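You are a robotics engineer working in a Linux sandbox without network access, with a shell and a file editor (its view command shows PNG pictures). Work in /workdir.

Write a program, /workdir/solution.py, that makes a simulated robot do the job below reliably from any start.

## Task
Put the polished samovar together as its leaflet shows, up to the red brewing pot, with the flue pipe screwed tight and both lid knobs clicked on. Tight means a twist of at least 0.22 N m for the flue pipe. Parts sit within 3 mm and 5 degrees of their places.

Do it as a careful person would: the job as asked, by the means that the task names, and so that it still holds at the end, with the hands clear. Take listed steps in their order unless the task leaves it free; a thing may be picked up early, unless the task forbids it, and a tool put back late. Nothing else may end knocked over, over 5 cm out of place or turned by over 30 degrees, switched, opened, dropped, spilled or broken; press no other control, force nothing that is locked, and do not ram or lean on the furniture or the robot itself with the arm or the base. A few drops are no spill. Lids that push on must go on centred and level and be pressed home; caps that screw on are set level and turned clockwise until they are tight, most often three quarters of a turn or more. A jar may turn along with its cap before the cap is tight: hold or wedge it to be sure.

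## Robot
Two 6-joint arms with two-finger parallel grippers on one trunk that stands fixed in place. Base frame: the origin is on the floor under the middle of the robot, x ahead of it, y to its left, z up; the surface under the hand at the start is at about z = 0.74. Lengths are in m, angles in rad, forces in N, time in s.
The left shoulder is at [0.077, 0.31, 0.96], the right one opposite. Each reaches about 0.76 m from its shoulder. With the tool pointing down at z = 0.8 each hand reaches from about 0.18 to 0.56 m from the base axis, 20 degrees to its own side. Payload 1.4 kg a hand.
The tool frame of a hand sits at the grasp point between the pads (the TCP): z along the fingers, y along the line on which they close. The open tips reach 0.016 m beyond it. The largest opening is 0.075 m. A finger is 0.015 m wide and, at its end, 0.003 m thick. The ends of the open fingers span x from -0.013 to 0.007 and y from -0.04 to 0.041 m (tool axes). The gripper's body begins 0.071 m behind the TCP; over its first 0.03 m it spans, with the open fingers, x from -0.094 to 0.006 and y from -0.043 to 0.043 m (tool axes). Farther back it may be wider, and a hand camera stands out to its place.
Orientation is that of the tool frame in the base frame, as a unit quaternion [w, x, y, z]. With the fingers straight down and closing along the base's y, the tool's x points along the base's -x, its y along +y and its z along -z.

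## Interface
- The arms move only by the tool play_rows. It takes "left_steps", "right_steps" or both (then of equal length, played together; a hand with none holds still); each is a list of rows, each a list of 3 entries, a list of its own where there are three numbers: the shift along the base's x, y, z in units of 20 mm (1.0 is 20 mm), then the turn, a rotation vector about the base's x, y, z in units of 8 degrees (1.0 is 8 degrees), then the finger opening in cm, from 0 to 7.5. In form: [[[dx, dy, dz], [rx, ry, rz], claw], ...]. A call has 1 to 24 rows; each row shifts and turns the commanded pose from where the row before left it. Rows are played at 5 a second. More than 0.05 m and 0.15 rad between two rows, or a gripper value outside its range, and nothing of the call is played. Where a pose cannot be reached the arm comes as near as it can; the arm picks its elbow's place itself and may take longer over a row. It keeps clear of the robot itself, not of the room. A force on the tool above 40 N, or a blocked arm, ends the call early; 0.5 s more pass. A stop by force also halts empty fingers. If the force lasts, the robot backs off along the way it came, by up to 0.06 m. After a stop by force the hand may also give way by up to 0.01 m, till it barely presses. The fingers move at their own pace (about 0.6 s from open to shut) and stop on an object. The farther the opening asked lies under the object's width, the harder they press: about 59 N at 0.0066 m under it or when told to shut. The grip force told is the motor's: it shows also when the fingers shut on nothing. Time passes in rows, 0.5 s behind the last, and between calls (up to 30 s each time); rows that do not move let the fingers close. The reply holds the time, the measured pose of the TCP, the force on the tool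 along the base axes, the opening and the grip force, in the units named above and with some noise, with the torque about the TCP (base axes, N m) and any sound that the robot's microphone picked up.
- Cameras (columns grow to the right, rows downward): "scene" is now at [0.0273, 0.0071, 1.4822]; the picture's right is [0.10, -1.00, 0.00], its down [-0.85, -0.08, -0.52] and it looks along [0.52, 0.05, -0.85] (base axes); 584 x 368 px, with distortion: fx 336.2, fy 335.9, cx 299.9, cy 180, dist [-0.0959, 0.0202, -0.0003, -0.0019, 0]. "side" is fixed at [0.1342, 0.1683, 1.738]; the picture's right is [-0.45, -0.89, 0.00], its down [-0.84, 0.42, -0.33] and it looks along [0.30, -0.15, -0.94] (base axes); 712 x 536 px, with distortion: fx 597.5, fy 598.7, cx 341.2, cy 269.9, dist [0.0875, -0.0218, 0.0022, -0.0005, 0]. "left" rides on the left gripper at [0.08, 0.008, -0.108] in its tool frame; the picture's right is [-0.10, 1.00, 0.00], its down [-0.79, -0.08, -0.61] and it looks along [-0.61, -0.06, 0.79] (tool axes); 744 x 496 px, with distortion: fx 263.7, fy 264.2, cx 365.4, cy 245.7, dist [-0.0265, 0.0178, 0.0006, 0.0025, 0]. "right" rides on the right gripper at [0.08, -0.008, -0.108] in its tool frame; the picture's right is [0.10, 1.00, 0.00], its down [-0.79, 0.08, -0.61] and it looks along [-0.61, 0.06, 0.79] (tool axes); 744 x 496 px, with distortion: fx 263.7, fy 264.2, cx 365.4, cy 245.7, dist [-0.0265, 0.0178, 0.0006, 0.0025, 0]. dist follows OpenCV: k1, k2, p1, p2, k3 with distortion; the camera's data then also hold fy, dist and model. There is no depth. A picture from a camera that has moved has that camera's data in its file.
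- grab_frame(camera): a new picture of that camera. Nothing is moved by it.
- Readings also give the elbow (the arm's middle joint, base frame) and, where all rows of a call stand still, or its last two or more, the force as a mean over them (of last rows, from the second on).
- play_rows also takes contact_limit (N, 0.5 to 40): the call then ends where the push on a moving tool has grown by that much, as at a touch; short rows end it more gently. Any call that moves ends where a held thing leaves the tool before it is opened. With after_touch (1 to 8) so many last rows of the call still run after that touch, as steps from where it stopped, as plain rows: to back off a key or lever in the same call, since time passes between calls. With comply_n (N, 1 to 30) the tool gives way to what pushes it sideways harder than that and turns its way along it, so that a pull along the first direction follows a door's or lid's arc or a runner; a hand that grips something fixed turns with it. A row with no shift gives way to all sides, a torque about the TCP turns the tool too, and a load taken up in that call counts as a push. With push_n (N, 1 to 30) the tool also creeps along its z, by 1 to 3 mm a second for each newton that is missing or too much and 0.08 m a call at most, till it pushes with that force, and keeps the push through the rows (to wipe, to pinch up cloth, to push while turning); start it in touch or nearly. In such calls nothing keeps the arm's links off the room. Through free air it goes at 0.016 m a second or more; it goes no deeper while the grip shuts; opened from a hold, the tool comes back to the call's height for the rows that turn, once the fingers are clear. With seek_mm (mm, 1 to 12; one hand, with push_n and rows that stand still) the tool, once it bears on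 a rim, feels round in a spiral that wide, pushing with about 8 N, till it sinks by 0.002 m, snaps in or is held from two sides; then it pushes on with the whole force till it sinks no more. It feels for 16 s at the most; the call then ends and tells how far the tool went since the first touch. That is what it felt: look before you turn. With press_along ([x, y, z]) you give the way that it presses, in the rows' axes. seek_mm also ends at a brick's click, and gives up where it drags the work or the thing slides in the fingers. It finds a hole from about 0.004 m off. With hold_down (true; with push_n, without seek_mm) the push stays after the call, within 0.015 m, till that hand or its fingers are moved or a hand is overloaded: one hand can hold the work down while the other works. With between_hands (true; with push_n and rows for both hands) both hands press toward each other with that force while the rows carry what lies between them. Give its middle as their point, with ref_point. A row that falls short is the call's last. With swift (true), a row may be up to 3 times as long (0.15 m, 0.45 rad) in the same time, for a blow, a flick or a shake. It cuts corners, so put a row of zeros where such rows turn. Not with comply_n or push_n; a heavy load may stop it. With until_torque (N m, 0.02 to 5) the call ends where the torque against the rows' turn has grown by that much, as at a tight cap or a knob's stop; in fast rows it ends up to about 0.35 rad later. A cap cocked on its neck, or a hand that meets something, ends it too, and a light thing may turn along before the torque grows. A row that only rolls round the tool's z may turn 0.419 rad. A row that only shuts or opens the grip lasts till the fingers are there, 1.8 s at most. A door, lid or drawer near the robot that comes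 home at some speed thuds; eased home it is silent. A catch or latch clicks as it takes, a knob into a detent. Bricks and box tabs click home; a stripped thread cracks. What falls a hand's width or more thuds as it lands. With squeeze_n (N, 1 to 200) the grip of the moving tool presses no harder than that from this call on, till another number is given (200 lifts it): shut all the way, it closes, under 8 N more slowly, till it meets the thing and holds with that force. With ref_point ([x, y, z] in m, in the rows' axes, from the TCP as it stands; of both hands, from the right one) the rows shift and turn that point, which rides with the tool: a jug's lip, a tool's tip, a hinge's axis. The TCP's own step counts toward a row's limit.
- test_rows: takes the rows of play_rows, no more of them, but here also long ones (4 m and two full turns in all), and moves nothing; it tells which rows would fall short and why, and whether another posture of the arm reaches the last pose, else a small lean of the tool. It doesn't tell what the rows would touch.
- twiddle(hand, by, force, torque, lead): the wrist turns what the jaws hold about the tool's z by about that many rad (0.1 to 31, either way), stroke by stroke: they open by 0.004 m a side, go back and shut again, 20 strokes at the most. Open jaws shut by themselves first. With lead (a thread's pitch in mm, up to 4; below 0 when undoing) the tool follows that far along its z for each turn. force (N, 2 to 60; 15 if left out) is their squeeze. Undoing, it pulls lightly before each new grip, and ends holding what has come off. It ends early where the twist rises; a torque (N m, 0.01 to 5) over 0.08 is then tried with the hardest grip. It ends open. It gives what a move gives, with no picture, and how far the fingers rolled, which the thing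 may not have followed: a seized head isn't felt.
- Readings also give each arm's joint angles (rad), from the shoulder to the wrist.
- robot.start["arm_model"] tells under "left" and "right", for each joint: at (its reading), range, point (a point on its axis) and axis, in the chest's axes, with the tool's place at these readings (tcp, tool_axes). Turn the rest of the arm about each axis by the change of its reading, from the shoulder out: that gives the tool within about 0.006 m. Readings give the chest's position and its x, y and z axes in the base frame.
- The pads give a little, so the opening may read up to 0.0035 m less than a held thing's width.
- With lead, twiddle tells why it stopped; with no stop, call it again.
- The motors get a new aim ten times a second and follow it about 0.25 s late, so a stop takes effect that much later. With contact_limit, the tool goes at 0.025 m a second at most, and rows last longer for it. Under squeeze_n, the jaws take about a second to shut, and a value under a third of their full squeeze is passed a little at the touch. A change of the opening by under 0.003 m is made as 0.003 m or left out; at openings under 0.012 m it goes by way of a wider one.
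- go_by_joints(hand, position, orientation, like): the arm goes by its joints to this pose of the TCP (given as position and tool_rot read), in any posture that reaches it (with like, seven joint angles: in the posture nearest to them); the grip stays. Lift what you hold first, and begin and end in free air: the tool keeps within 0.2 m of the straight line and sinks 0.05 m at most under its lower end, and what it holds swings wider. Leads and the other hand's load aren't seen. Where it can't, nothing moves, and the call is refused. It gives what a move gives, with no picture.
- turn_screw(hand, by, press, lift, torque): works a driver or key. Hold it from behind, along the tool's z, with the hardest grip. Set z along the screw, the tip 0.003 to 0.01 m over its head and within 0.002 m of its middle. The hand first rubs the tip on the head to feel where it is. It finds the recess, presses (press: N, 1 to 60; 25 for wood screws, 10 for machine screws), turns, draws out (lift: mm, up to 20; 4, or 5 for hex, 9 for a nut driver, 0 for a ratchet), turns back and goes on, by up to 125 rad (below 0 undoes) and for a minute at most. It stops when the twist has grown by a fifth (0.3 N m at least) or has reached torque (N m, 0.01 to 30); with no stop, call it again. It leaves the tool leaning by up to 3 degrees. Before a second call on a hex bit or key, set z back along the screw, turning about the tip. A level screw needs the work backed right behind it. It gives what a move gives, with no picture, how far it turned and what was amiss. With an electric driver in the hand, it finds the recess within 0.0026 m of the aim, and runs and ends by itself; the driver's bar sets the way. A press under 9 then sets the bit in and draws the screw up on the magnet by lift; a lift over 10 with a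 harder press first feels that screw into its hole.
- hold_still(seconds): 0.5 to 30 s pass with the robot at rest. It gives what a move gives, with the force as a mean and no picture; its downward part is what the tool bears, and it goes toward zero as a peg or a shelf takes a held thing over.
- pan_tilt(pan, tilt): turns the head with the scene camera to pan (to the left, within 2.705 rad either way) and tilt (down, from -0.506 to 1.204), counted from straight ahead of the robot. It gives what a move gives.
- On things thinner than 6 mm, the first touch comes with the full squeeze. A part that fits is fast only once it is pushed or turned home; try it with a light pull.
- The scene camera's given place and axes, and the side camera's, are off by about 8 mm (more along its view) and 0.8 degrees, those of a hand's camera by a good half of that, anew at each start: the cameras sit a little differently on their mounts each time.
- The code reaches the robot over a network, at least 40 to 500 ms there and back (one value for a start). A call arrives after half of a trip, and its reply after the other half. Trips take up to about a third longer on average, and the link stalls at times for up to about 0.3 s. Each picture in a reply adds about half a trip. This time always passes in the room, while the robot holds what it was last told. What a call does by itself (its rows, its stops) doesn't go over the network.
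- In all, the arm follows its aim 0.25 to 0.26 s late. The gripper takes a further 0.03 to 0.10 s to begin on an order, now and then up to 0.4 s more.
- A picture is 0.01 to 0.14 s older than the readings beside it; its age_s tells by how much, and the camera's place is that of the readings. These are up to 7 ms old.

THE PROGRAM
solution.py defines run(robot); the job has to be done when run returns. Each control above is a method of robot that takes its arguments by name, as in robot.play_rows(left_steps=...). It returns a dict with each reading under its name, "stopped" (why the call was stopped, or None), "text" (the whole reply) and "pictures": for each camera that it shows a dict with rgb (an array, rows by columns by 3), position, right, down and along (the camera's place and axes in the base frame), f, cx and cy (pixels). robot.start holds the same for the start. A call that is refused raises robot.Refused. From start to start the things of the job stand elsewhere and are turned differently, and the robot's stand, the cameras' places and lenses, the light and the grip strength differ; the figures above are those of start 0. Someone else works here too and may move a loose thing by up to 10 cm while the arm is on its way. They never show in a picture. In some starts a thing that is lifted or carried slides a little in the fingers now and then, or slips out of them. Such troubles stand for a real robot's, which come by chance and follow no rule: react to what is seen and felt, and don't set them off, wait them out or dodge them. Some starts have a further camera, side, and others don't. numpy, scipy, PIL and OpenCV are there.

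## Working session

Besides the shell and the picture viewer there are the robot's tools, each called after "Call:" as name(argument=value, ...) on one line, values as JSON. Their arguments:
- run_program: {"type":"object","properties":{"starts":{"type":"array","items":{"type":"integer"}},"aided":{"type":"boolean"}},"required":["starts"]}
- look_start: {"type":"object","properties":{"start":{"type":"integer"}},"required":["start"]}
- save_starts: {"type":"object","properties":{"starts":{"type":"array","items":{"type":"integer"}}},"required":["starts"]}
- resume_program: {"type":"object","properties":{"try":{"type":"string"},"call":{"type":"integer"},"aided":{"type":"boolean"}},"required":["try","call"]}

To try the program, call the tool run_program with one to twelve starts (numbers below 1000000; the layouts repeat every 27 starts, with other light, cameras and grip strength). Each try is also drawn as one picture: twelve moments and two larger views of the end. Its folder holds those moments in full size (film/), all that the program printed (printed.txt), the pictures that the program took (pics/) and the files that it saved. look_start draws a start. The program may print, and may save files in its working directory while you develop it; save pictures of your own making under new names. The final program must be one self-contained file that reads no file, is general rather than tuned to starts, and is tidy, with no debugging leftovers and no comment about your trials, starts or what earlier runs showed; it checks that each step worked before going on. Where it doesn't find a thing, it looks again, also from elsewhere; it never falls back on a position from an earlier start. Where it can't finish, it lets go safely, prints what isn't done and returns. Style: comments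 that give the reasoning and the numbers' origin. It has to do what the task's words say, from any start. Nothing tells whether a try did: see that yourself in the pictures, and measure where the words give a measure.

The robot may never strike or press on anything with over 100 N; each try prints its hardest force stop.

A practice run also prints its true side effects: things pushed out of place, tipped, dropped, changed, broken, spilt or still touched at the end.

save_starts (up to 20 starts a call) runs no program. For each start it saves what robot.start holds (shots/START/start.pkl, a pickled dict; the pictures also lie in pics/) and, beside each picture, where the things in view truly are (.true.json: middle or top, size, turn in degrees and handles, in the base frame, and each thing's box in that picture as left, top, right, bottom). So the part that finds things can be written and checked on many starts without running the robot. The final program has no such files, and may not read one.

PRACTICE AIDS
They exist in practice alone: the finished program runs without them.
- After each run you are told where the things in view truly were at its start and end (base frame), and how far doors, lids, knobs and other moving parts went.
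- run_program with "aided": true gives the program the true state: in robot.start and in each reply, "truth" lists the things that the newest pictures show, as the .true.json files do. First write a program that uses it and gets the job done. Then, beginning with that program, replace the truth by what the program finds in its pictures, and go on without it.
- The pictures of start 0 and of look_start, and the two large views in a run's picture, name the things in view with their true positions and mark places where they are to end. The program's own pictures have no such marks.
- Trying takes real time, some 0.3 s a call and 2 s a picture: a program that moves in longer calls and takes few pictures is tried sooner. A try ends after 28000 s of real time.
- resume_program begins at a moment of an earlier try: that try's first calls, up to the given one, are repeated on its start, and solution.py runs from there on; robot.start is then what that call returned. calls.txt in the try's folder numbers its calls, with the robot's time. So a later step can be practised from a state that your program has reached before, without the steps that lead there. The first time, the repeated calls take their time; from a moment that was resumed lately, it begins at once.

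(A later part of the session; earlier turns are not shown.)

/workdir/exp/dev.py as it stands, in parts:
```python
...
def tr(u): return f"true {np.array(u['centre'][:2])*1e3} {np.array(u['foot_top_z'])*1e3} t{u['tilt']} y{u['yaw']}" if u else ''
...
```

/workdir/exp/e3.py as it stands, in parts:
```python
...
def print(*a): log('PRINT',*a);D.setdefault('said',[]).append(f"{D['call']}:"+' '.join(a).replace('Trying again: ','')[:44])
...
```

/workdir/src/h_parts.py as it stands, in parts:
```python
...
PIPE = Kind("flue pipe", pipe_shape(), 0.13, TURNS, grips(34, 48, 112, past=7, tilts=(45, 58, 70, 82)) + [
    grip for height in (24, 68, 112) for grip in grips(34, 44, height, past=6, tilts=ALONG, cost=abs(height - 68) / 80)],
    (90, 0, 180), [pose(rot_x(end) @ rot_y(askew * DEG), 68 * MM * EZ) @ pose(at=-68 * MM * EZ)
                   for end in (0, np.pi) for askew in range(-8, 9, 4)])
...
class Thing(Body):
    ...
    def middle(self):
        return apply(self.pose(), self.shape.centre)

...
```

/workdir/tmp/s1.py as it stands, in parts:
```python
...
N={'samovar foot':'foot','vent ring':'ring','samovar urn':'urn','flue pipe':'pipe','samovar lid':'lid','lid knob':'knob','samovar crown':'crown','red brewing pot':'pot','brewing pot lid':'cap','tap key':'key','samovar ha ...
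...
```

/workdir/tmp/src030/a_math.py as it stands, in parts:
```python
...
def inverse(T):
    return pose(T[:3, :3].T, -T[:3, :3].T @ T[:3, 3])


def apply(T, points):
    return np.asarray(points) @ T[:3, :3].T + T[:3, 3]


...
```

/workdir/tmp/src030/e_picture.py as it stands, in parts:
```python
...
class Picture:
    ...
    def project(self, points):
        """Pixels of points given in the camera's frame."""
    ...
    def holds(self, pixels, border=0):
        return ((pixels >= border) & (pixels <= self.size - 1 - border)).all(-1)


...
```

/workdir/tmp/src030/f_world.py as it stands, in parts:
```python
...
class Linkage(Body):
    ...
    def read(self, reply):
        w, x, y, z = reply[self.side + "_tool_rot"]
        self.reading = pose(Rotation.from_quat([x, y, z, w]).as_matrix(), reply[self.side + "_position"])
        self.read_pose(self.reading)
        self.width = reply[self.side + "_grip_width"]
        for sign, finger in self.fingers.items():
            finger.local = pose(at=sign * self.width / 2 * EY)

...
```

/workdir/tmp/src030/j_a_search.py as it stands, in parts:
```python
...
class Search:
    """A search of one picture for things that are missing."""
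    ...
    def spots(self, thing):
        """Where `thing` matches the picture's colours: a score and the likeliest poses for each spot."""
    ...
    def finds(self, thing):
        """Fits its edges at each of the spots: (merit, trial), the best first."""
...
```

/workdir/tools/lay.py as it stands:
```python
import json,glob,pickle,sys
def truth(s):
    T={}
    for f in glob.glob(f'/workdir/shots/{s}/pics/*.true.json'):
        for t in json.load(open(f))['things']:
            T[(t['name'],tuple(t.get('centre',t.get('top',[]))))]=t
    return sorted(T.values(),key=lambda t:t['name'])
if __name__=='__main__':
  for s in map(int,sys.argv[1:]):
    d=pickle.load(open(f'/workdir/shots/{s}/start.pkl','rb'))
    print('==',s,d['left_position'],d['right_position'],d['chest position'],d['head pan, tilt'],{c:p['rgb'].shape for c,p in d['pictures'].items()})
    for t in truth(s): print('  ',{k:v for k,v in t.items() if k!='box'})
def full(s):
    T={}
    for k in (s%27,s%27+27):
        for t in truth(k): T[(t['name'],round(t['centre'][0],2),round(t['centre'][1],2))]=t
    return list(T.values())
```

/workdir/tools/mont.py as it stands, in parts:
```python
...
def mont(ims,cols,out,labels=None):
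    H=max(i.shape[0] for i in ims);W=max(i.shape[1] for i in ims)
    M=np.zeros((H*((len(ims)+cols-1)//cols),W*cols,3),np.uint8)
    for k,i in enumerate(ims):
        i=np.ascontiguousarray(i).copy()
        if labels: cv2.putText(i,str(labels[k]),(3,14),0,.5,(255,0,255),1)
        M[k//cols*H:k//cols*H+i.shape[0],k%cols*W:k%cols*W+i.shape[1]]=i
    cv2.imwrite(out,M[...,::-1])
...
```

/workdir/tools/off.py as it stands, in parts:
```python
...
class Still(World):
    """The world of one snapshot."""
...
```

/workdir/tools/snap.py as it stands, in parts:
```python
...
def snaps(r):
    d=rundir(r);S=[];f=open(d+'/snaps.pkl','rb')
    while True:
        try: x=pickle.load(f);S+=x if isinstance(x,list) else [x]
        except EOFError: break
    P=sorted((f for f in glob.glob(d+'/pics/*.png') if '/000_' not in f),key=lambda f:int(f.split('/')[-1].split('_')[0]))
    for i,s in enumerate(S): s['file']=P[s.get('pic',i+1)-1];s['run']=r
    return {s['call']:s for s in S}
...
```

```bash
cd /workdir
cut -c1-250 runs/031_start75/log.txt | grep -v "way\|VIEW" | head -12; ls runs/031_start75/pics | grep png | head -12 | tr '\n' ' '; python - <<'E'
import cv2,numpy as np,glob
f=sorted(x for x in glob.glob('runs/031_start75/pics/*.png') if '/000' not in x)
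s=cv2.imread(f[0]);s=cv2.resize(s[60:290,130:475],(744,496),interpolation=cv2.INTER_CUBIC)
cv2.imwrite('tmp/a.png',np.vstack([np.hstack([s,cv2.imread(f[1])]),np.hstack([cv2.imread(f[2]),cv2.imread(f[3])])]))
E
```

```text
[1 2s] === STATE 0foot cpu 1
[2 5s] TEXT left joints allow a turn about the tool's z of: [2.094, -2.094]
[3 8s] TEXT right joints allow a turn about the tool's z of: [2.094, -2.094]
[4 8s] TEXT taken
[4 8s] look s 
[4 8s] HEADING 0.2 leaflet 7.2
[6 25s] look l urn75 foot79 hold78 ring76 lid75 pot67 crow77 knob83 cap71 knob83 | FIND pipe NO
[9 36s] look r urn70 lid77 hold77 foot76 crow76 ring80 cap70 key76 hand69 hand68 knob80 knob84 | FIND pipe NO
[13 51s] look l lid55 hold76 crow74 pot66 hand70 key74 hand65 cap73 knob83 | FIND pipe NO
[17 65s] look r hold77 lid75 key73 cap75 urn75 foot76 hand65 hand52 knob83 | FIND pipe NO
[20 77s] look l urn73 foot74 ring77 lid69 pot67 crow79 knob84 cap74 knob84 | FIND pipe NO
[24 92s] look r foot75 urn72 | FIND pipe NO
000_left.png 000_right.png 000_scene.png 000_side.png 005_scene.png 008_left.png 012_right.png 019_left.png 025_right.png 029_left.png 035_right.png 041_left.png 
```

View /workdir/tmp/a.png

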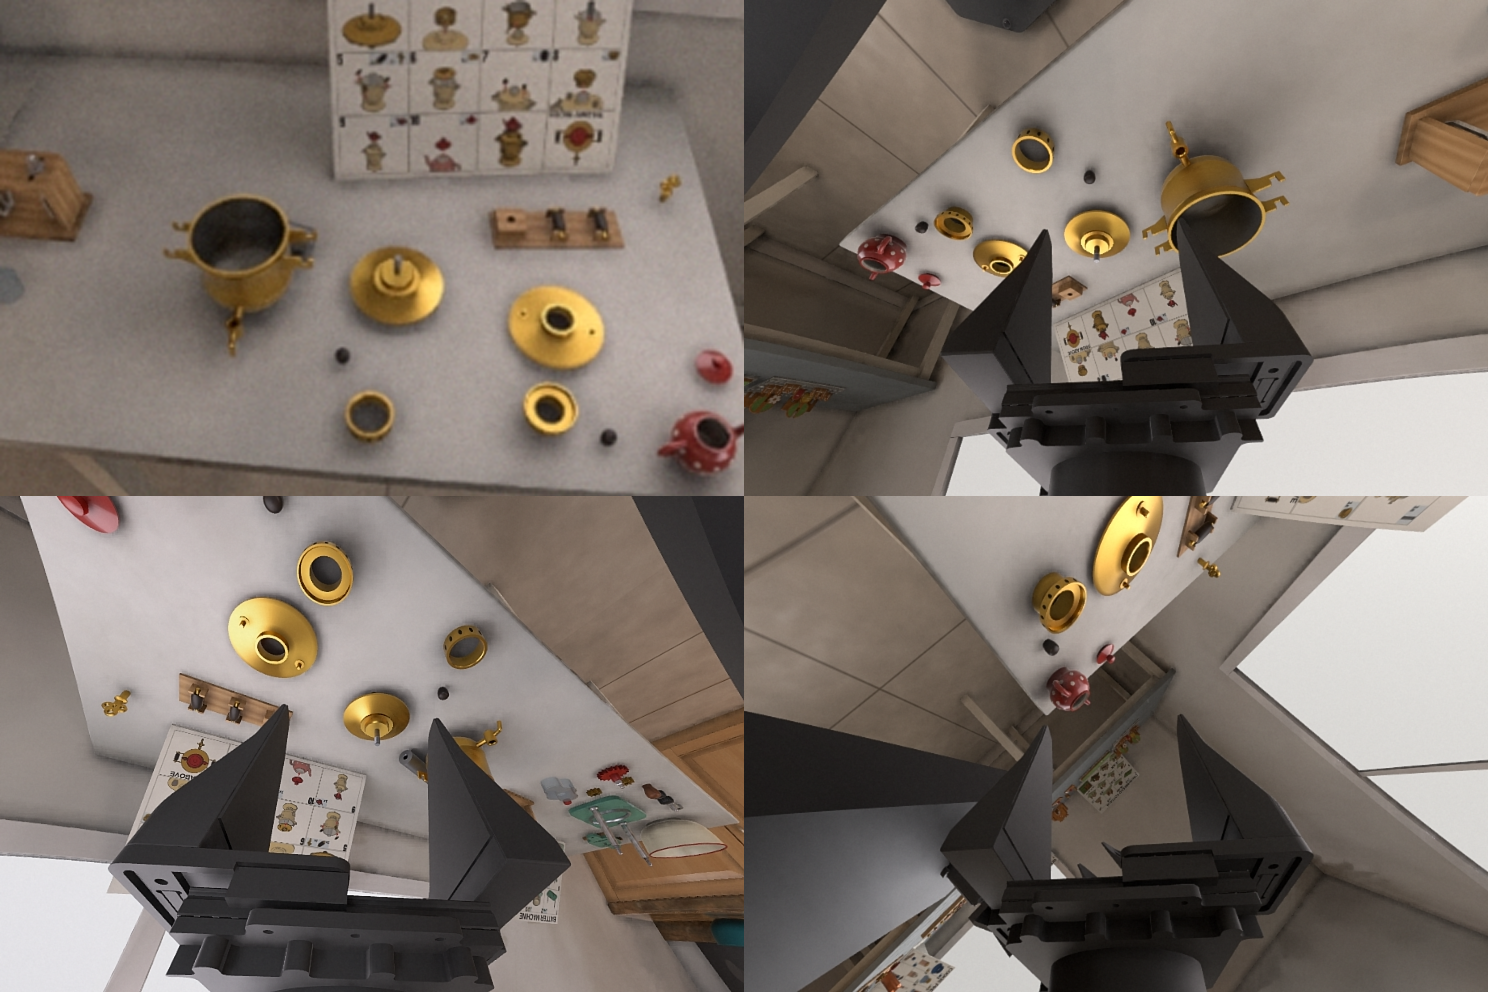

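```bash
cd /workdir && export OMP_NUM_THREADS=1 && cat > tmp/k45.py <<'E'
import sys;sys.path.insert(0,'/workdir/tools')
exec(open('/workdir/tools/off.py').read())
S=snaps('031.75');ims=[];N=[]
for c,F in S.items():
    w=Still(F);w.heading=0
    for t in w.things: t.first_place=t.middle()
    t=Thing(w,PIPE);s=Search(w,w.pic)
    tp=np.array([.601,.197,.757]);px=w.pic.project(apply(inverse(F['cam']),tp))
    if not w.pic.holds(px) or c<10: continue
    print(c,F['side'],'px',px,[('%.2f'%sc,apply(ps[0],PIPE.shape.centre)[:2]*1e3) for sc,ps in s.spots(t)])
    print('   finds',[('%.2f q%.2f'%(m,tr.quality),apply(tr.pose,PIPE.shape.centre)[:2]*1e3) for m,tr in s.finds(t)])
    im=np.pad(w.pic.rgb.astype(np.uint8),((150,150),(150,150),(0,0)));x,y=px.astype(int);ims.append(np.ascontiguousarray(im[y:y+300,x:x+300]));N.append(str(c))
mont(ims,5,'/workdir/tmp/a.png',N)
E
python tmp/k45.py | sed 's/array//g'
```

```text
17 right px [540.3 425.5] [('0.74', ([ 951.9, -307.3])), ('0.61', ([ 943.9, -343.7])), ('0.22', ([524.1, 129.2])), ('0.23', ([ 732.7, -461.8]))]
   finds [('1.24 q0.25', ([ 964.3, -302.9])), ('1.10 q0.24', ([ 949.2, -345.6]))]
20 left px [396.  282.5] [('0.51', ([205. , 221.4])), ('0.15', ([475.8, 559.3])), ('0.32', ([ 285.4, -266.2])), ('0.12', ([951.9, 734.7]))]
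   finds [('1.03 q0.26', ([206.4, 223.1]))]
24 right px [497.5 233.4] [('0.44', ([529.7, 144.2])), ('0.47', ([586.2, 139.7]))]
   finds [('1.27 q0.41', ([531.5, 152.6])), ('0.95 q0.24', ([585.4, 148.2]))]
28 left px [303.3 389.6] [('0.18', ([206. , 429.8])), ('0.14', ([476.5, 570.2])), ('0.17', ([119., 459.]))]
   finds []
32 right px [179.8  96. ] [('0.12', ([471.7, 577.8])), ('0.46', ([551.3, 137. ])), ('0.13', ([961.3, 774.4])), ('0.07', ([473.1, 906.7]))]
   finds [('1.13 q0.34', ([549.5, 138.6]))]
37 right px [375.6 398. ] [('0.63', ([ 944.9, -313.9]))]
   finds [('1.37 q0.37', ([ 944.6, -313.9]))]
41 left px [394.3 281.7] [('0.49', ([194.9, 206.1])), ('0.14', ([474.9, 556.7])), ('0.29', ([ 286.9, -275.3])), ('0.11', ([960.9, 746.1]))]
   finds [('0.90 q0.21', ([197.3, 207.8]))]
45 right px [421.6 167.8] [('0.43', ([526.6, 146.4])), ('0.37', ([581.1, 146.9])), ('0.10', ([972.5, 794.9])), ('0.29', ([495.7, 156.3]))]
   finds [('1.19 q0.38', ([528.2, 153.9]))]
49 left px [302.9 389.4] [('0.17', ([208.3, 431.8])), ('0.14', ([476.6, 570.2])), ('0.17', ([118.6, 460.1]))]
   finds []
```

View /workdir/tmp/a.png

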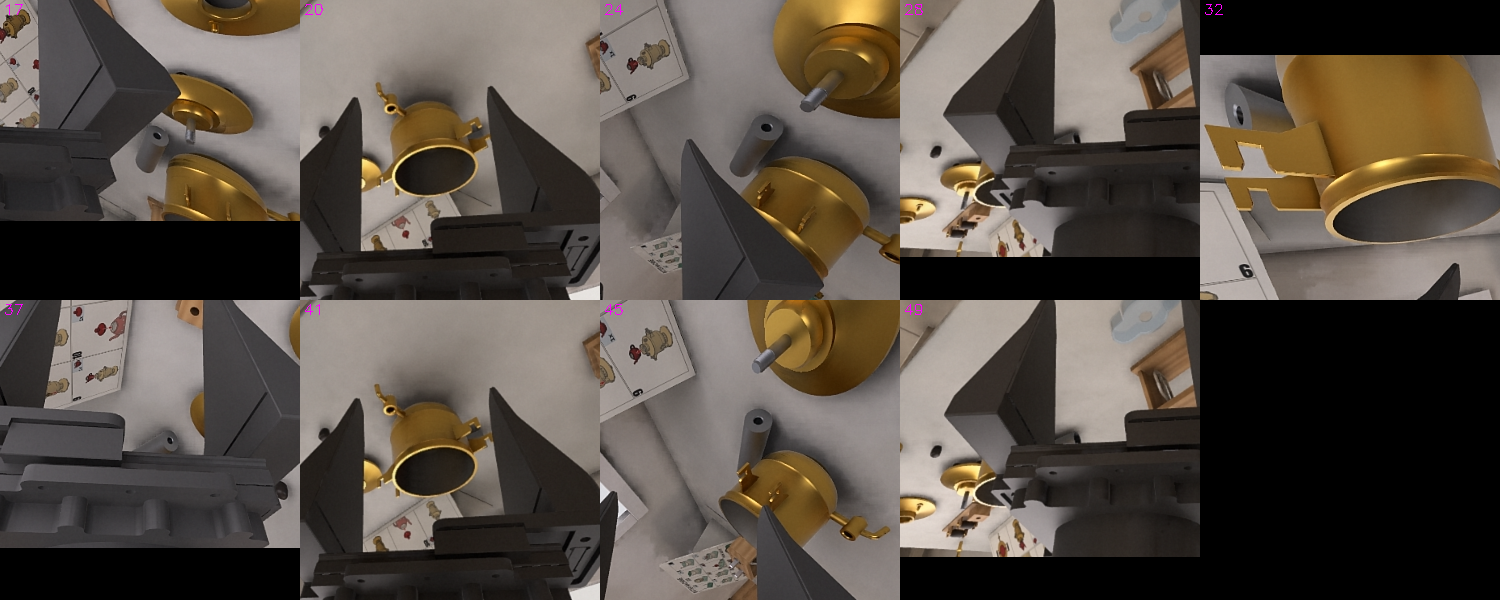

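```bash
cd /workdir && ls && wc -l src/*.py && cat src/j_a_search.py && cat src/l_survey.py
```

```text
exp
pics
runs
shots
solution.py
src
start0
sub.py
tmp
tools
   115 src/a_math.py
   216 src/b_solid.py
   108 src/c_arm.py
   107 src/d_shapes.py
   200 src/e_picture.py
   290 src/f_world.py
   139 src/g_motion.py
   161 src/h_parts.py
   255 src/i_space.py
   166 src/j_a_search.py
   155 src/j_eyes.py
   224 src/k_work.py
    82 src/l_survey.py
   359 src/m_job.py
  2577 total
# ----------------------------------------------------------------------------
# Finding things on the table
# ----------------------------------------------------------------------------

CELL = 5 * MM
GRID = np.moveaxis(np.mgrid[0.1:1.0:CELL, -0.6:0.95:CELL], 0, -1)  # all that the arms can reach, and the leaflet


class Search:
    """A search of one picture for things that are missing."""

    def __init__(self, world, picture):
        self.world, self.picture = world, picture
        self.unexplained = np.ones(picture.size[::-1], np.float32)
        self.depth = self.unexplained * FAR
        self.pixels = picture.grid(2)
        self.rays = picture.rays(self.pixels + 0.5)
        self.explain(world.placed(picture.camera))

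    def explain(self, placed):
        """Takes what these shapes account for, and what they hide, out of the search."""
        camera, (x, y) = self.picture.camera.pose(), self.pixels.T
        t, finish, owner = cast(camera[:3, 3], self.rays @ camera[:3, :3].T, placed)
        explained, depth = np.zeros_like(self.depth), np.full_like(self.depth, FAR)
        explained[y, x] = (owner >= 0) * np.where(finish == HAND, 1, ramp(self.picture.likeness[finish, y, x], 0, 0.5))
        explained[y, x] *= finish != WHITE
        depth[y, x] = t
        self.unexplained *= 1 - cv2.dilate(explained, np.ones((4, 4)))
        self.depth = np.minimum(self.depth, cv2.erode(depth, np.ones((2, 2))))

    def plan_view(self, image, z=TABLE_Z, grid=GRID):
        """The image as laid out over `grid` on the level z; zero where that does not show."""
        points = apply(inverse(self.picture.camera.pose()), np.insert(grid, 2, z, axis=-1))
        pixels = self.picture.project(points)
        shows = self.picture.holds(pixels) & (points[..., 2] > 0.05) & (length(points) < sampled(self.depth, pixels))
        return sampled(image, pixels) * shows

    def likely(self, places):
        """Another kit lies along the table, with like knobs. Ours keeps within 0.4 m of its large parts."""
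        large = [thing.first_place[:2] for thing in self.world.things
                 if thing.first_place is not None and thing.kind in (URN, FOOT, LID, POT)]
        along = rot_z(self.world.heading)[:2, 1]
        return 1 - 0.8 * ramp(np.abs((places - np.mean(large, 0)) @ along), 0.42, 0.55) if len(large) == 4 else 1

    def room_heading(self, roughly):
        """The direction that most lines of the table, the walls and the floor share, or are square to.
        Level lines keep their direction in a plan view, whatever their height."""
        plan = self.plan_view(self.picture.plain[..., 0])
        slopes = np.array(np.gradient(cv2.GaussianBlur(plan, (0, 0), 1.5)))[:, cv2.erode(plan, np.ones((15, 15))) > 0]
        headings = roughly + np.arange(-35, 35, 0.5) * DEG
        votes = [np.minimum(length(slopes.T), 0.02) @ np.exp(-np.square(wrap(bearing(slopes) - heading, np.pi / 2) / (2 * DEG)))
                 for heading in headings]
        return headings[np.argmax(votes)]

    def table_edges(self):
        """For each side of the table, the outward direction and how far it surely reaches that way: up to
        0.15 m beyond our things, if it shows so far and keeps its colour."""
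        middles = np.array([thing.middle()[:2] for thing in self.world.things])
        for quarter in range(4):
            out, along = rot_z(self.world.heading + quarter * np.pi / 2)[:2, :2].T
            reach = max(middles @ out) + np.arange(0, 0.17, CELL)
            lines = reach[:, None, None] * out + np.linspace(min(middles @ along), max(middles @ along), 80)[:, None] * along
            looks = np.dstack([self.plan_view(image, grid=lines) for image in cv2.split(self.picture.looks)]) * [1, 2.5, 2.5]
            for edge, inner, outer in zip(reach, looks, looks[3:]):
                # An edge makes a step of 0.3 to 1; shadows and things make 0.15 at most.
                shows = inner.any(1) & outer.any(1)
                if shows.sum() < 15 or length(np.median((outer - inner)[shows], 0)) > 0.2:
                    break
            yield out, edge

    def spots(self, thing):
        """Where `thing` matches the picture's colours: a score and the likeliest poses for each spot."""
        picture, camera = self.picture, self.picture.camera.pose()
        group = [(each.shape, inverse(thing.pose()) @ each.pose()) for each in thing.group()]
        others, mark = self.world.placed(picture.camera), group[0][0].exact[0]
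        centre = apply(group[0][1], mark.centre)

        def matches(lies, at, reach):
            """Each way of lying at its best place near `at`: (area explained, score, pose), the best first."""
            found = []
            for T in lies:
                T = shifted(T, np.r_[at - apply(T, centre)[:2], 0])
                spot = apply(inverse(camera) @ T, centre)
                patch = Patch(picture, camera, [(shape, T @ local) for shape, local in group] + others, len(group))
                shifts = np.mgrid[-1:1:13j, -1:1:13j].reshape(2, -1).T * reach * picture.focal[0] / length(spot)
                scores = patch.scores(picture.likeness, self.unexplained, shifts) * ramp(patch.area, 0, 20)
                ray = picture.rays(picture.project(spot) + shifts[scores.argmax()]) @ camera[:3, :3].T
                T = shifted(T, on_level(camera[:3, 3], ray, apply(T, centre)[2])[0] - apply(T, centre))
                found.append(((scores.max() - 0.2) * patch.area, scores.max(), T))
            return sorted(found, key=lambda match: -match[0])

        # Where to begin: patches of its main finish that are of about its size.
        lies = [T for rest in thing.kind.rests[:None if thing.strayed else 1] for T in thing.kind.ways_to_lie(rest)]
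        plan, table = (self.plan_view(image, apply(lies[0], centre)[2]) for image in (
            picture.likeness[mark.finish] * self.unexplained, picture.likeness[[TABLE, WHITE]].max(0)))
        near, round_it, table = (cv2.GaussianBlur(image, (0, 0), share * min(mark.radius, 0.05) / CELL)
                                 for image, share in ((plan, 0.45), (plan, 1.3), (table, 2)))
        # The table's edges are lines that are longer than any part.
        offsets = np.mgrid[-22:23, -22:23].T @ rot_z(self.world.heading)[:2, :2]
        lines = [cv2.morphologyEx(near, cv2.MORPH_OPEN, (np.abs(offset) <= 0.5).astype(np.uint8)) for offset in offsets.T]
        promise = (near - np.max([0.8 * round_it, *lines], 0)) * ramp(table, -0.3, 0.7) * self.likely(GRID)
        promise[(np.abs(GRID) < (0.15, 0.41)).all(-1)] = 0  # under the robot's own plate
        for _ in range(8):
            if promise.max() < 0.04:
                return
            seed = GRID.reshape(-1, 2)[promise.argmax()]
            promise[length(GRID - seed) < 1.3 * mark.radius + 0.01] = 0
            _, score, T = matches(lies[::3], seed, min(mark.radius, 0.03) + 8 * MM)[0]
            if score > 0.2:
                poses, close = [], matches(lies, seed := apply(T, centre)[:2], 10 * MM)
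                for *_, T in close:
                    if all(length(change_between(T, other)[3:]) > 25 * DEG for other in poses):
                        poses.append(T)
                promise[length(GRID - seed) < 1.3 * mark.radius] = 0
                yield close[0][1] * self.likely(seed), poses[:3]

    def finds(self, thing):
        """Fits its edges at each of the spots: (merit, trial), the best first."""
        world, camera = self.world, self.picture.camera

        def guess(T):
            middle = pose(at=apply(T, thing.shape.centre))
            world.reset(thing, None, T, spread((30, 30, 0.3), (0.2, 0.2, 8)), middle)
            ray = pose(swing(EZ, (middle - camera.pose())[:3, 3] + 1e-9))
            world.insist(camera, thing, T, spread((2, 2, 999), 999), middle @ ray)
            return 0

        finds = []
        for score, poses in self.spots(thing):
            guesses = [functools.partial(guess, T) for T in poses]
            if score > 0.4 and (trials := world.trials([self.picture], thing.group()[0], guesses)):
                trial = max(trials, key=lambda trial: trial.quality)
                refuted = sum(length(apply(trial.pose, thing.shape.centre) - place) < 25 * MM for place in thing.false_places)
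                finds.append((score + 2 * trial.quality - 0.3 * refuted, trial))
        return sorted(finds, key=lambda find: -find[0])

    def find(self, thing):
        finds = [find for find in self.finds(thing) if find[0] > 1.8]  # the thing itself scores about 0.85 + 2 * 0.7
        # Foot and lid look alike, and so do ring and crown: a spot is left to the one that it suits better.
        for other in self.world.things:
            if not other.found and {thing.kind, other.kind} in ({FOOT, LID}, {RING, CROWN}):
                for rival, its in self.finds(other):
                    finds = [(merit, own) for merit, own in finds
                             if merit > rival or length((own.pose - its.pose)[:2, 3]) > 30 * MM]
        if finds:
            self.world.restore(finds[0][1].state)
            self.world.loosen(thing, spread((1, 1, 0), (0, 0, 3)), pose(at=thing.middle()))
            thing.set_found(True)
            for each in thing.group():
                each.first_place = each.middle() if each.first_place is None else each.first_place
            self.explain([(each.shape, each.pose()) for each in thing.group()])
            if thing.kind is LEAFLET:
                self.world.heading = self.room_heading(bearing(thing.pose()[:, 0]))

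    def clutter(self):
        """Points that stand for the colourful things which are no part of the job. From one picture
        they are taken to fill each column that is hidden from the table up, to 0.13 m."""
        colourful = (length(self.picture.looks[..., 1:]) > 0.2) * self.unexplained
        known = cKDTree(np.vstack([thing.skin()[:, :2] for thing in self.world.things if thing.found]))
        filled, layers = known.query(GRID, distance_upper_bound=22 * MM)[0] > 1, []
        for z in TABLE_Z + np.arange(0.004, 0.13, 0.008):
            filled &= self.plan_view(colourful, z) > 0.5
            layers.append(np.insert(GRID[filled], 2, z, axis=1))
        return layers


# ----------------------------------------------------------------------------
# Getting to know where everything is
# ----------------------------------------------------------------------------

class Stuck(Exception):
    """The job cannot be finished."""


class Survey(Hands):
    def __init__(self, robot):
        super().__init__(robot)
        # Large things come first: what they explain in a picture cannot be taken for a small one.
        for kind in (LEAFLET, LID, FOOT, URN, POT, HOLDER, CROWN, RING, PIPE, CAP, KEY, KNOB, KNOB):
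            Thing(self.world, kind)
        for x in FORKS:
            fork = pose(rot_x(np.pi / 2), np.array([x, 0, 16.6]) * MM)
            self.world.reset(Thing(self.world, HANDLE), self.the(HOLDER), fork, spread(0.7, 1))
        robot.pan_tilt(pan=0.08, tilt=0.95)  # takes in the table from the trunk to the top of the leaflet

    def the(self, kind):
        return next(thing for thing in self.world.things if thing.kind is kind)

    def go_and_see(self, thing, T, slant, seen_from):
        """Takes a hand to a new view of `thing` at T, and adds it to the places `seen_from`. Gives that hand, if any."""
        tallest = max((min(2 * other.shape.radius, 0.14) for other in self.missing()), default=0)
        arm, tool = viewpoint([arm for arm in self.arms if not arm.held], thing, T, slant, seen_from,
                              lowest=TABLE_Z + tallest + 50 * MM)
        if arm:
            self.travel(arm, tool)
            seen_from.append(arm.camera.pose()[:3, 3])
        return arm

    def find_all(self, guess=lambda picture, thing: None):
        """Finds what is missing: from the head, then from the hands round its last place, then all over
        the table. `guess` may find it elsewhere than on the table."""
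        for arm in self.arms:
            if not arm.held:
                self.park(arm)
        overview = self.eyes.search()
        for arm in self.arms:
            # Till its camera has seen the parts, a hand may be centimetres from where it is read to be.
            if self.world.doubt(None, arm)[3:].max() > 2 * DEG and self.the(URN).found + self.the(FOOT).found:
                self.travel(arm, arm.frames_at(arm.mirrored(OVERLOOK))[-1])
                self.eyes.search(arm)
        for thing in self.missing():
            seen_from, lying = [], thing.kind.ways_to_lie(thing.kind.rests[0])[0]
            places = [] if thing.first_place is None else [thing.pose(), thing.kind.at_rest(thing.pose())] * 2
            places += [trial.pose for merit, trial in overview.finds(thing)[:2] if merit > 1.4]
            all_over = [shifted(lying, [x, y, 0]) for y in (-0.2, 0.1, 0.4) for x in (0.25, 0.55)]
            for slant, T in [*itertools.product([45], places), *itertools.product([15, 45], all_over)]:
                if not thing.found and (arm := self.go_and_see(thing, T, slant * DEG, seen_from)):
                    guess(self.eyes.search(arm).picture, thing)
                    del seen_from[:-2]
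            if not thing.found:
                raise Stuck(f"{thing} cannot be found")
        self.world.clutter = overview.clutter()
        self.world.table_edges = self.world.table_edges or list(overview.table_edges())

    def examine(self, thing):
        """Sees from close by that `thing` is there, which way round it lies and, if it has strayed, whether it lies flat."""
        poll, seen_from = Poll(thing, thing.mix_ups()), []
        enough = 2.5 if thing.kind in (FOOT, LID) else 8  # about half the lead that a good view gives
        slant = (66 if thing.kind is FOOT else 40) * DEG  # the foot's pads show only from low down
        if thing.strayed:
            self.world.loosen(thing, spread(4, 6), pose(at=thing.middle()))
        for view in range(4):
            if (poll.lead < enough or thing.strayed and view < 2) and (
                    arm := self.go_and_see(thing, thing.pose(), slant, seen_from)):
                pictures = self.eyes.views([arm], but=[thing])
                quality = FITS if poll.count(pictures) else self.eyes.track(pictures, thing, thing)
                # Any two grey lines can pass for the pipe's sides, but they give neither of its ends a lead.
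                unproven = view == 3 and poll.lead <= (enough / 2 if thing.kind is PIPE else 0)
                if unproven or quality is not None and quality < CHANCE:
                    thing.false_places.append(thing.middle())
                    thing.set_found(False, maybe_hidden=thing.parent is not None)
                    self.eyes.search(arm)
                    raise Setback(f"{thing} is not where it was seen")
        if thing.strayed and (np.abs(change_between(thing.pose(), thing.kind.at_rest(thing.pose()))) < spread(2.5, 5)).all():
            self.rests(thing)
        thing.examined, thing.strayed = True, False
```

```bash
cd /workdir && cat tmp/k45.py; cat tools/lg.sh; ls runs | tail -15
```

```text
import sys;sys.path.insert(0,'/workdir/tools')
exec(open('/workdir/tools/off.py').read())
S=snaps('031.75');ims=[];N=[]
for c,F in S.items():
    w=Still(F);w.heading=0
    for t in w.things: t.first_place=t.middle()
    t=Thing(w,PIPE);s=Search(w,w.pic)
    tp=np.array([.601,.197,.757]);px=w.pic.project(apply(inverse(F['cam']),tp))
    if not w.pic.holds(px) or c<10: continue
    print(c,F['side'],'px',px,[('%.2f'%sc,apply(ps[0],PIPE.shape.centre)[:2]*1e3) for sc,ps in s.spots(t)])
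    print('   finds',[('%.2f q%.2f'%(m,tr.quality),apply(tr.pose,PIPE.shape.centre)[:2]*1e3) for m,tr in s.finds(t)])
    im=np.pad(w.pic.rgb.astype(np.uint8),((150,150),(150,150),(0,0)));x,y=px.astype(int);ims.append(np.ascontiguousarray(im[y:y+300,x:x+300]));N.append(str(c))
mont(ims,5,'/workdir/tmp/a.png',N)
#!/bin/bash
# lg.sh RUN START from to [width] [grep -v pattern]
awk -v a=$3 -v b=$4 '{n=substr($1,2)+0} n>=a&&n<=b' /workdir/runs/$(printf %03d $((10#$1)))_start$2/log.txt | grep -vE "${6:-^$}" | sed -E 's/ +/ /g; s/^\[([0-9]+) [0-9]+s\]/\1/' | cut -c1-${5:-170}
030_start67
030_start68
030_start69
031_start45
031_start62
031_start70
031_start71
031_start73
031_start74
031_start75
031_start76
031_start77
031_start78
031_start79
031_start80
```

```bash
cd /workdir && cat src/e_picture.py | sed -n 1,140p; cat tools/off.py; sh tools/lg.sh 31 75 0 100 200 | head -70
```

```text
# ----------------------------------------------------------------------------
# Pictures, and fitting a shape's edges to them
# ----------------------------------------------------------------------------

# Mean and spread of each finish in (log brightness, yellowness, redness), with the table top as white.
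LOOKS, LOOKS_SPREAD = np.array([
    [(-0.3, 0.03, 0.03), (0.45, 0.07, 0.07)],  # room
    [(-0.1, 0, 0), (0.22, 0.02, 0.02)],  # table
    [(-0.35, 0.46, 0.22), (0.5, 0.1, 0.12)],  # brass
    [(-0.6, -0.035, -0.02), (0.42, 0.035, 0.03)],  # steel
    [(-1.15, 0.05, 0.04), (0.45, 0.06, 0.06)],  # tin
    [(-1.25, 0.03, 0.06), (0.35, 0.06, 0.06)],  # black
    [(-0.75, 0.02, 0.68), (0.45, 0.06, 0.25)],  # red
    [(-0.4, 0.2, 0.2), (0.3, 0.04, 0.05)],  # wood
    [(-1.2, -0.02, 0), (0.4, 0.06, 0.06)],  # hand
    [(0, 0.02, 0.01), (0.25, 0.04, 0.04)],  # white
]).transpose(1, 0, 2)


class Picture:
    def __init__(self, data, camera=None):
        self.camera = camera
        self.rgb = rgb = data["rgb"].astype(np.float32)
        self.size = np.array(rgb.shape[1::-1])
        self.focal = np.array([data["f"], data.get("fy", data["f"])])
        self.middle = np.array([data["cx"], data["cy"]])
        self.dist = np.array(data.get("dist", np.zeros(5)), float)
        axes = np.column_stack([data["right"], data["down"], data["along"]])
        self.told = pose(Rotation.from_matrix(axes).as_matrix(), data["position"])
        r, g, b = np.moveaxis(cv2.GaussianBlur(rgb, (0, 0), 0.55) / self._white(), -1, 0)
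        grey = 0.3 * r + 0.59 * g + 0.11 * b
        self.plain = np.dstack([grey, g - b, r - g])
        self.looks = np.dstack([np.log(grey + 0.03), (g - b) / (grey + 0.1), (r - g) / (grey + 0.1)])

    def _white(self):
        """The commonest pale colour where the table should be."""
        pixels = self.grid(8)
        rays = self.rays(pixels) @ self.told[:3, :3].T
        spots = on_level(self.told[:3, 3], rays, TABLE_Z)
        colours = self.rgb[pixels[:, 1], pixels[:, 0]]
        pale = (colours.min(1) > np.maximum(0.65 * colours.max(1), 70)) & (colours.max(1) < 250)
        table = pale & (np.abs(spots[:, :2] - [0.48, 0.2]) < [0.25, 0.55]).all(1)
        colours = colours[table if table.sum() > 150 else pale if pale.any() else slice(None)]
        level = colours.sum(1)
        return np.median(colours[level >= np.median(level)], 0) + 1

    def likeness(self):
        """An image for each finish, 0 to 1: how well it explains a pixel, against the finish that does so best."""
        def odds(mean, sigma):
            off = np.square(cv2.transform(self.looks, np.column_stack([np.diag(1 / sigma), -mean / sigma])))
            return np.square(np.square(5 / (5 + cv2.transform(off, np.ones((1, 3)))))) / float(sigma.prod())

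        images = np.array(list(map(odds, LOOKS, LOOKS_SPREAD)))
        for finish in (BRASS, RED, BLACK):  # the colour of thin parts is blurred with the table's
            images[finish] += 0.4 * odds(LOOKS[[finish, TABLE]].mean(0), LOOKS_SPREAD[[finish, TABLE]].mean(0))
        # Black parts are glossy, and may look like anything dark and grey.
        images[BLACK] = np.max([images[BLACK], images[HAND], images[STEEL] * ramp(self.looks[..., 0], -0.4, -0.8)], 0)
        return images / images.max(0)

    def grid(self, step):
        return np.mgrid[0:self.size[1]:step, 0:self.size[0]:step].reshape(2, -1).T[:, ::-1]

    def project(self, points):
        """Pixels of points given in the camera's frame."""
        xy = np.clip(points[..., :2] / np.maximum(points[..., 2:], 1e-3), -2, 2)
        x, y, r2 = xy[..., 0], xy[..., 1], np.square(xy).sum(-1)
        k1, k2, p1, p2, k3 = self.dist
        bent = np.stack([2 * p1 * x * y + p2 * (r2 + 2 * x * x),
                         p1 * (r2 + 2 * y * y) + 2 * p2 * x * y], -1)
        return (xy * (1 + r2 * (k1 + r2 * (k2 + r2 * k3)))[..., None] + bent) * self.focal + self.middle

    def rays(self, pixels):
        ideal = (np.asarray(pixels, float).reshape(-1, 1, 2) - self.middle) / self.focal
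        xy = cv2.undistortPoints(ideal, np.eye(3), self.dist)[:, 0]
        return unit(np.column_stack([xy, np.ones(len(xy))]))

    def holds(self, pixels, border=0):
        return ((pixels >= border) & (pixels <= self.size - 1 - border)).all(-1)


def on_level(eye, rays, z):
    return eye + rays * ((z - eye[2]) / np.minimum(rays[:, 2:], -1e-6))


def sampled(image, pixels):
    """Interpolated values of an image at an (n, m, 2) array of pixels."""
    return cv2.remap(image, pixels.astype(np.float32), None, cv2.INTER_LINEAR,
                     borderMode=cv2.BORDER_REPLICATE)


class Patch:
    """The pixels that the first `count` of the `placed` shapes should cover, and a band round them
    that should look different."""

    def __init__(self, picture, camera, placed, count):
        skin = np.vstack([apply(inverse(camera) @ T, shape.coarse_skin) for shape, T in placed[:count]])
        corners = np.clip(picture.project(skin), 0, picture.size)
        # The grid does not depend on how a shape is turned, so that turns can be compared closely.
        shape, T = placed[0]
        across = shape.radius * picture.focal[0] / length(apply(inverse(camera) @ T, shape.centre))
        stride = max(round(across / (12 + 150 * shape.radius)), 1)
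        (x0, y0), (x1, y1) = corners.min(0) // stride - 3, corners.max(0) // stride + 5
        grid = np.mgrid[x0:x1, y0:y1] * stride
        pixels = grid.reshape(2, -1).T
        _, finish, owner = cast(camera[:3, 3], picture.rays(pixels) @ camera[:3, :3].T, placed)
        own = (owner >= 0) & (owner < count) & (finish != WHITE) & picture.holds(pixels)
        self.area = own.sum() * stride ** 2
        main = shape.exact[0].finish
        inner, outer = (cv2.dilate(own.reshape(grid.shape[1:]).astype(np.uint8), np.ones((k, k))).ravel() for k in (3, 7))
        keep = own | (outer > inner) & (finish != main) & picture.holds(pixels)
        self.pixels, self.finish = pixels[keep], np.where(own, finish, main)[keep]
        self.own = own[keep]

    def scores(self, likeness, unexplained, shifts):
        """How well the patch matches at each shift; 1 at best."""
        x, y = np.clip((self.pixels[:, None] + shifts).round().astype(int), 0, np.subtract(unexplained.shape[::-1], 1)).T
        return (likeness[self.finish, y, x] * np.where(self.own, unexplained[y, x], -0.6)).sum(1) / (self.own.sum() + 1e-9)


class Outline:
    """The edge points that the first of the `placed` shapes should show in a picture."""

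    def __init__(self, picture, camera, placed):
        shape, T = placed[0]
        seen_as = inverse(camera) @ T
        pixel = length(apply(seen_as, shape.centre)) / picture.focal[0]
        self.spacing = np.clip(shape.radius / pixel / 20, 1.5, 3.5)
        local, ways = shape.edges(inverse(seen_as)[:3, 3], self.spacing * pixel)
        points = apply(seen_as, local)
        keep = picture.holds(picture.project(points), 4) & (points[:, 2] > 0.02)
        local, points, ways = local[keep], points[keep], ways[keep] @ seen_as[:3, :3].T
        pixels, depth = picture.project(points), length(points)
        slope = np.stack([picture.project(points + 1e-5 * e) - pixels for e in np.eye(3)], -1) / 1e-5
        normals = unit(np.einsum("nij,nj->ni", slope, ways)[:, ::-1] * [1, -1])
        rate = np.einsum("ni,nij->nj", normals, slope)  # px along the normal for each m of shift

        # Rays through the point and to either side tell whether it shows, and between what.
        aside = 1.3 * rate / (np.square(rate).sum(1, keepdims=True) + 1)
        rays = unit(np.vstack([points, points - aside, points + aside])) @ camera[:3, :3].T
"""Offline worlds from saved pictures."""
exec(open('/workdir/tools/snap.py').read().split("if __name__")[0])
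import lay
_d=open('/workdir/exp/dev.py').read();exec(_d[_d.index('KIND={'):_d.index('class Spy')])
def scene_files(run='015'): return {int(d.split('start')[1]):sorted(glob.glob(d+'/pics/*scene.png'))[1] for d in sorted(glob.glob(f'/workdir/runs/{run}_*'))}
def true_world(start,data):
    w=World();pic=Picture(data);cam=Body(w,None,pic.told,spread((8,8,14),.8));pic.camera=cam
    for u in lay.full(start):
        if u['name'] in KIND:
            t=Thing(w,globals()[KIND[u['name']].upper()]);T=true_pose(u);w.reset(t,None,T,spread((.5,.5,.1),(.05,.05,.5)),pose(at=T[:3,3]));t.found=True
    q={nm(t):w.sight([pic],t) for t in sorted(w.things,key=lambda t:(t.kind is PIPE,-t.shape.radius))}
    return w,pic,cam,q
class Still(World):
    """The world of one snapshot."""
    def __init__(s,F,doubt=spread(.7,.2)):
        super().__init__();s.cam=Body(s,None,F['cam'],doubt);s.extra=placed_of(F)[len(F['things']):];s.pic=Picture(picdata(F['file']),s.cam)
        for k,T,q,par in F['things']:
            t=Thing(s,globals()[k.upper()]);s.reset(t,None,T,spread(.5,.5));t.found=True;t.q=q;t.par=par
    def placed(s,*a): return super().placed(*a)+s.extra
1 === STATE 0foot cpu 1
1 way l 1 [ 1.3 -0.1 1.8 1.2 0. 0. ]
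2 TEXT left joints allow a turn about the tool's z of: [2.094, -2.094]
2 way r 1 [-1.3 -0.1 1.8 1.2 -0. -0. ]
3 TEXT right joints allow a turn about the tool's z of: [2.094, -2.094]
4 TEXT taken
4 look s 
4 HEADING 0.2 leaflet 7.2
4 way l 1 [-0.5 0.1 1.6 1.2 0. 0. ]
6 look l urn75 foot79 hold78 ring76 lid75 pot67 crow77 knob83 cap71 knob83 | FIND pipe NO
6 way l 1 [ 1.3 -0.1 1.8 1.2 0. 0. ]
7 way r 1 [ 0.5 0.1 1.6 1.2 -0. -0. ]
9 look r urn70 lid77 hold77 foot76 crow76 ring80 cap70 key76 hand69 hand68 knob80 knob84 | FIND pipe NO
9 VIEW pipe left d 0.33 el 36 apart [] cpu 0.0
9 way r 1 [-1.3 -0.1 1.8 1.2 -0. -0. ]
10 way l 1 [-1.3 0. 2.4 -0.3 -0.3 0.7]
13 look l lid55 hold76 crow74 pot66 hand70 key74 hand65 cap73 knob83 | FIND pipe NO
13 VIEW pipe right d 0.40 el 50 apart [85] cpu 0.1
13 way l 1 [ 1.3 -0.1 1.8 1.2 0. 0. ]
15 way r 1 [-0. 0.5 1.3 0.7 0.2 -1.1]
17 look r hold77 lid75 key73 cap75 urn75 foot76 hand65 hand52 knob83 | FIND pipe NO
17 VIEW pipe left d 0.40 el 50 apart [48, 100] cpu 0.0
17 way r 1 [-1.3 -0.1 1.8 1.2 -0. -0. ]
18 way l 1 [-0.1 -0.1 1.9 1. -0.1 0.5]
20 look l urn73 foot74 ring77 lid69 pot67 crow79 knob84 cap74 knob84 | FIND pipe NO
20 VIEW pipe right d 0.33 el 36 apart [11, 83] cpu 0.1
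20 way l 1 [ 1.3 -0.1 1.8 1.2 0. 0. ]
21 way r 1 [ 0.6 0.5 1.8 -0.1 0.2 -0.8]
24 look r foot75 urn72 | FIND pipe NO
24 VIEW pipe left d 0.40 el 50 apart [48, 110] cpu 0.0
24 way r 1 [-1.3 -0.1 1.8 1.2 -0. -0. ]
26 way l 1 [ 0.8 0.3 1.5 1. -0.1 1.5]
28 look l foot78 hold70 lid67 ring76 pot74 crow76 key72 hand54 hand69 knob83 cap72 knob82 | FIND pipe NO
28 VIEW pipe right d 0.40 el 24 apart [26, 79] cpu 0.1
28 way l 1 [ 1.3 -0.1 1.8 1.2 0. 0. ]
29 way r 1 [ 0.9 0.8 1.3 0. -0.1 0.4]
32 look r urn66 | FIND pipe NO
32 VIEW pipe right d 0.40 el 50 apart [108, 103] cpu 0.0
32 way r 1 [-0.7 0.2 1.8 1.4 -0. -0.2]
35 look r pot75 hold79 lid73 crow74 foot69 cap52 ring84 hand71 knob84 | FIND pipe NO
35 VIEW pipe right d 0.33 el 66 apart [90, 53] cpu 0.1
35 way r 1 [ 0.2 0.8 1. 0.8 0.2 -1.6]
37 look r hold78 lid77 key69 hand72 hand69 crow79 ring76 | FIND pipe NO
37 VIEW pipe left d 0.40 el 50 apart [101, 95] cpu 0.0
37 way r 1 [-1.3 -0.1 1.8 1.2 -0. -0. ]
39 way l 1 [-0.1 -0.1 1.9 1. -0.1 0.5]
41 look l urn75 foot73 ring77 lid69 pot66 crow76 knob83 cap73 knob83 | FIND pipe NO
41 VIEW pipe right d 0.33 el 36 apart [34, 72] cpu 0.2
41 way l 1 [ 1.3 -0.1 1.8 1.2 0. 0. ]
42 way r 1 [ 0.8 0.3 2. -0.2 0.2 -0.8]
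45 look r foot79 urn70 knob81 | FIND pipe NO
45 VIEW pipe left d 0.40 el 50 apart [48, 109] cpu 0.0
45 way r 1 [-1.3 -0.1 1.8 1.2 -0. -0. ]
47 way l 1 [ 0.8 0.3 1.5 1. -0.1 1.5]
49 look l foot77 hold69 lid65 ring76 pot73 crow77 key71 hand53 hand67 knob82 cap72 knob80 | FIND pipe NO
49 VIEW pipe left d 0.33 el 66 apart [52, 74] cpu 0.1
49 way l 1 [ 0.2 0.7 1.1 0.7 0.1 -1.5]
52 look l urn75 | FIND pipe NO
52 PRINT Giving up: the flue pipe cannot be found. Not fitted: the lid, the foot, the urn, the brewing pot, the crown, the vent ring, the flue pipe, the brewing pot lid, the tap key, the lid knob, the
54 glide l err [ 2. -0.3 -0.2] z 1011.7 [5.4, 1.6, 1.6] 
54 way l 1 [ 1.3 -0.1 1.8 1.2 0. 0. ]
56 END ring [ -19. -185. -30.] yaw 0 tilt 0
56 END urn [-191. -9.3 -47. ] yaw 0 tilt 0
56 END pipe [-183. 77. -109.] yaw 0 tilt 90
56 END key [384. 275. -74.] yaw 13 tilt 0
56 END handle [ 139. 118. -120.] yaw 0 tilt 14
56 END handle [ 301. 118. -120.] yaw 0 tilt 14
56 END lid [ 206. -43. -153.] yaw -13 tilt 0
56 END knob [-103. -108. -167.] yaw 0 tilt 0
56 END knob [ -15. -108. -167.] yaw 0 tilt 0
```

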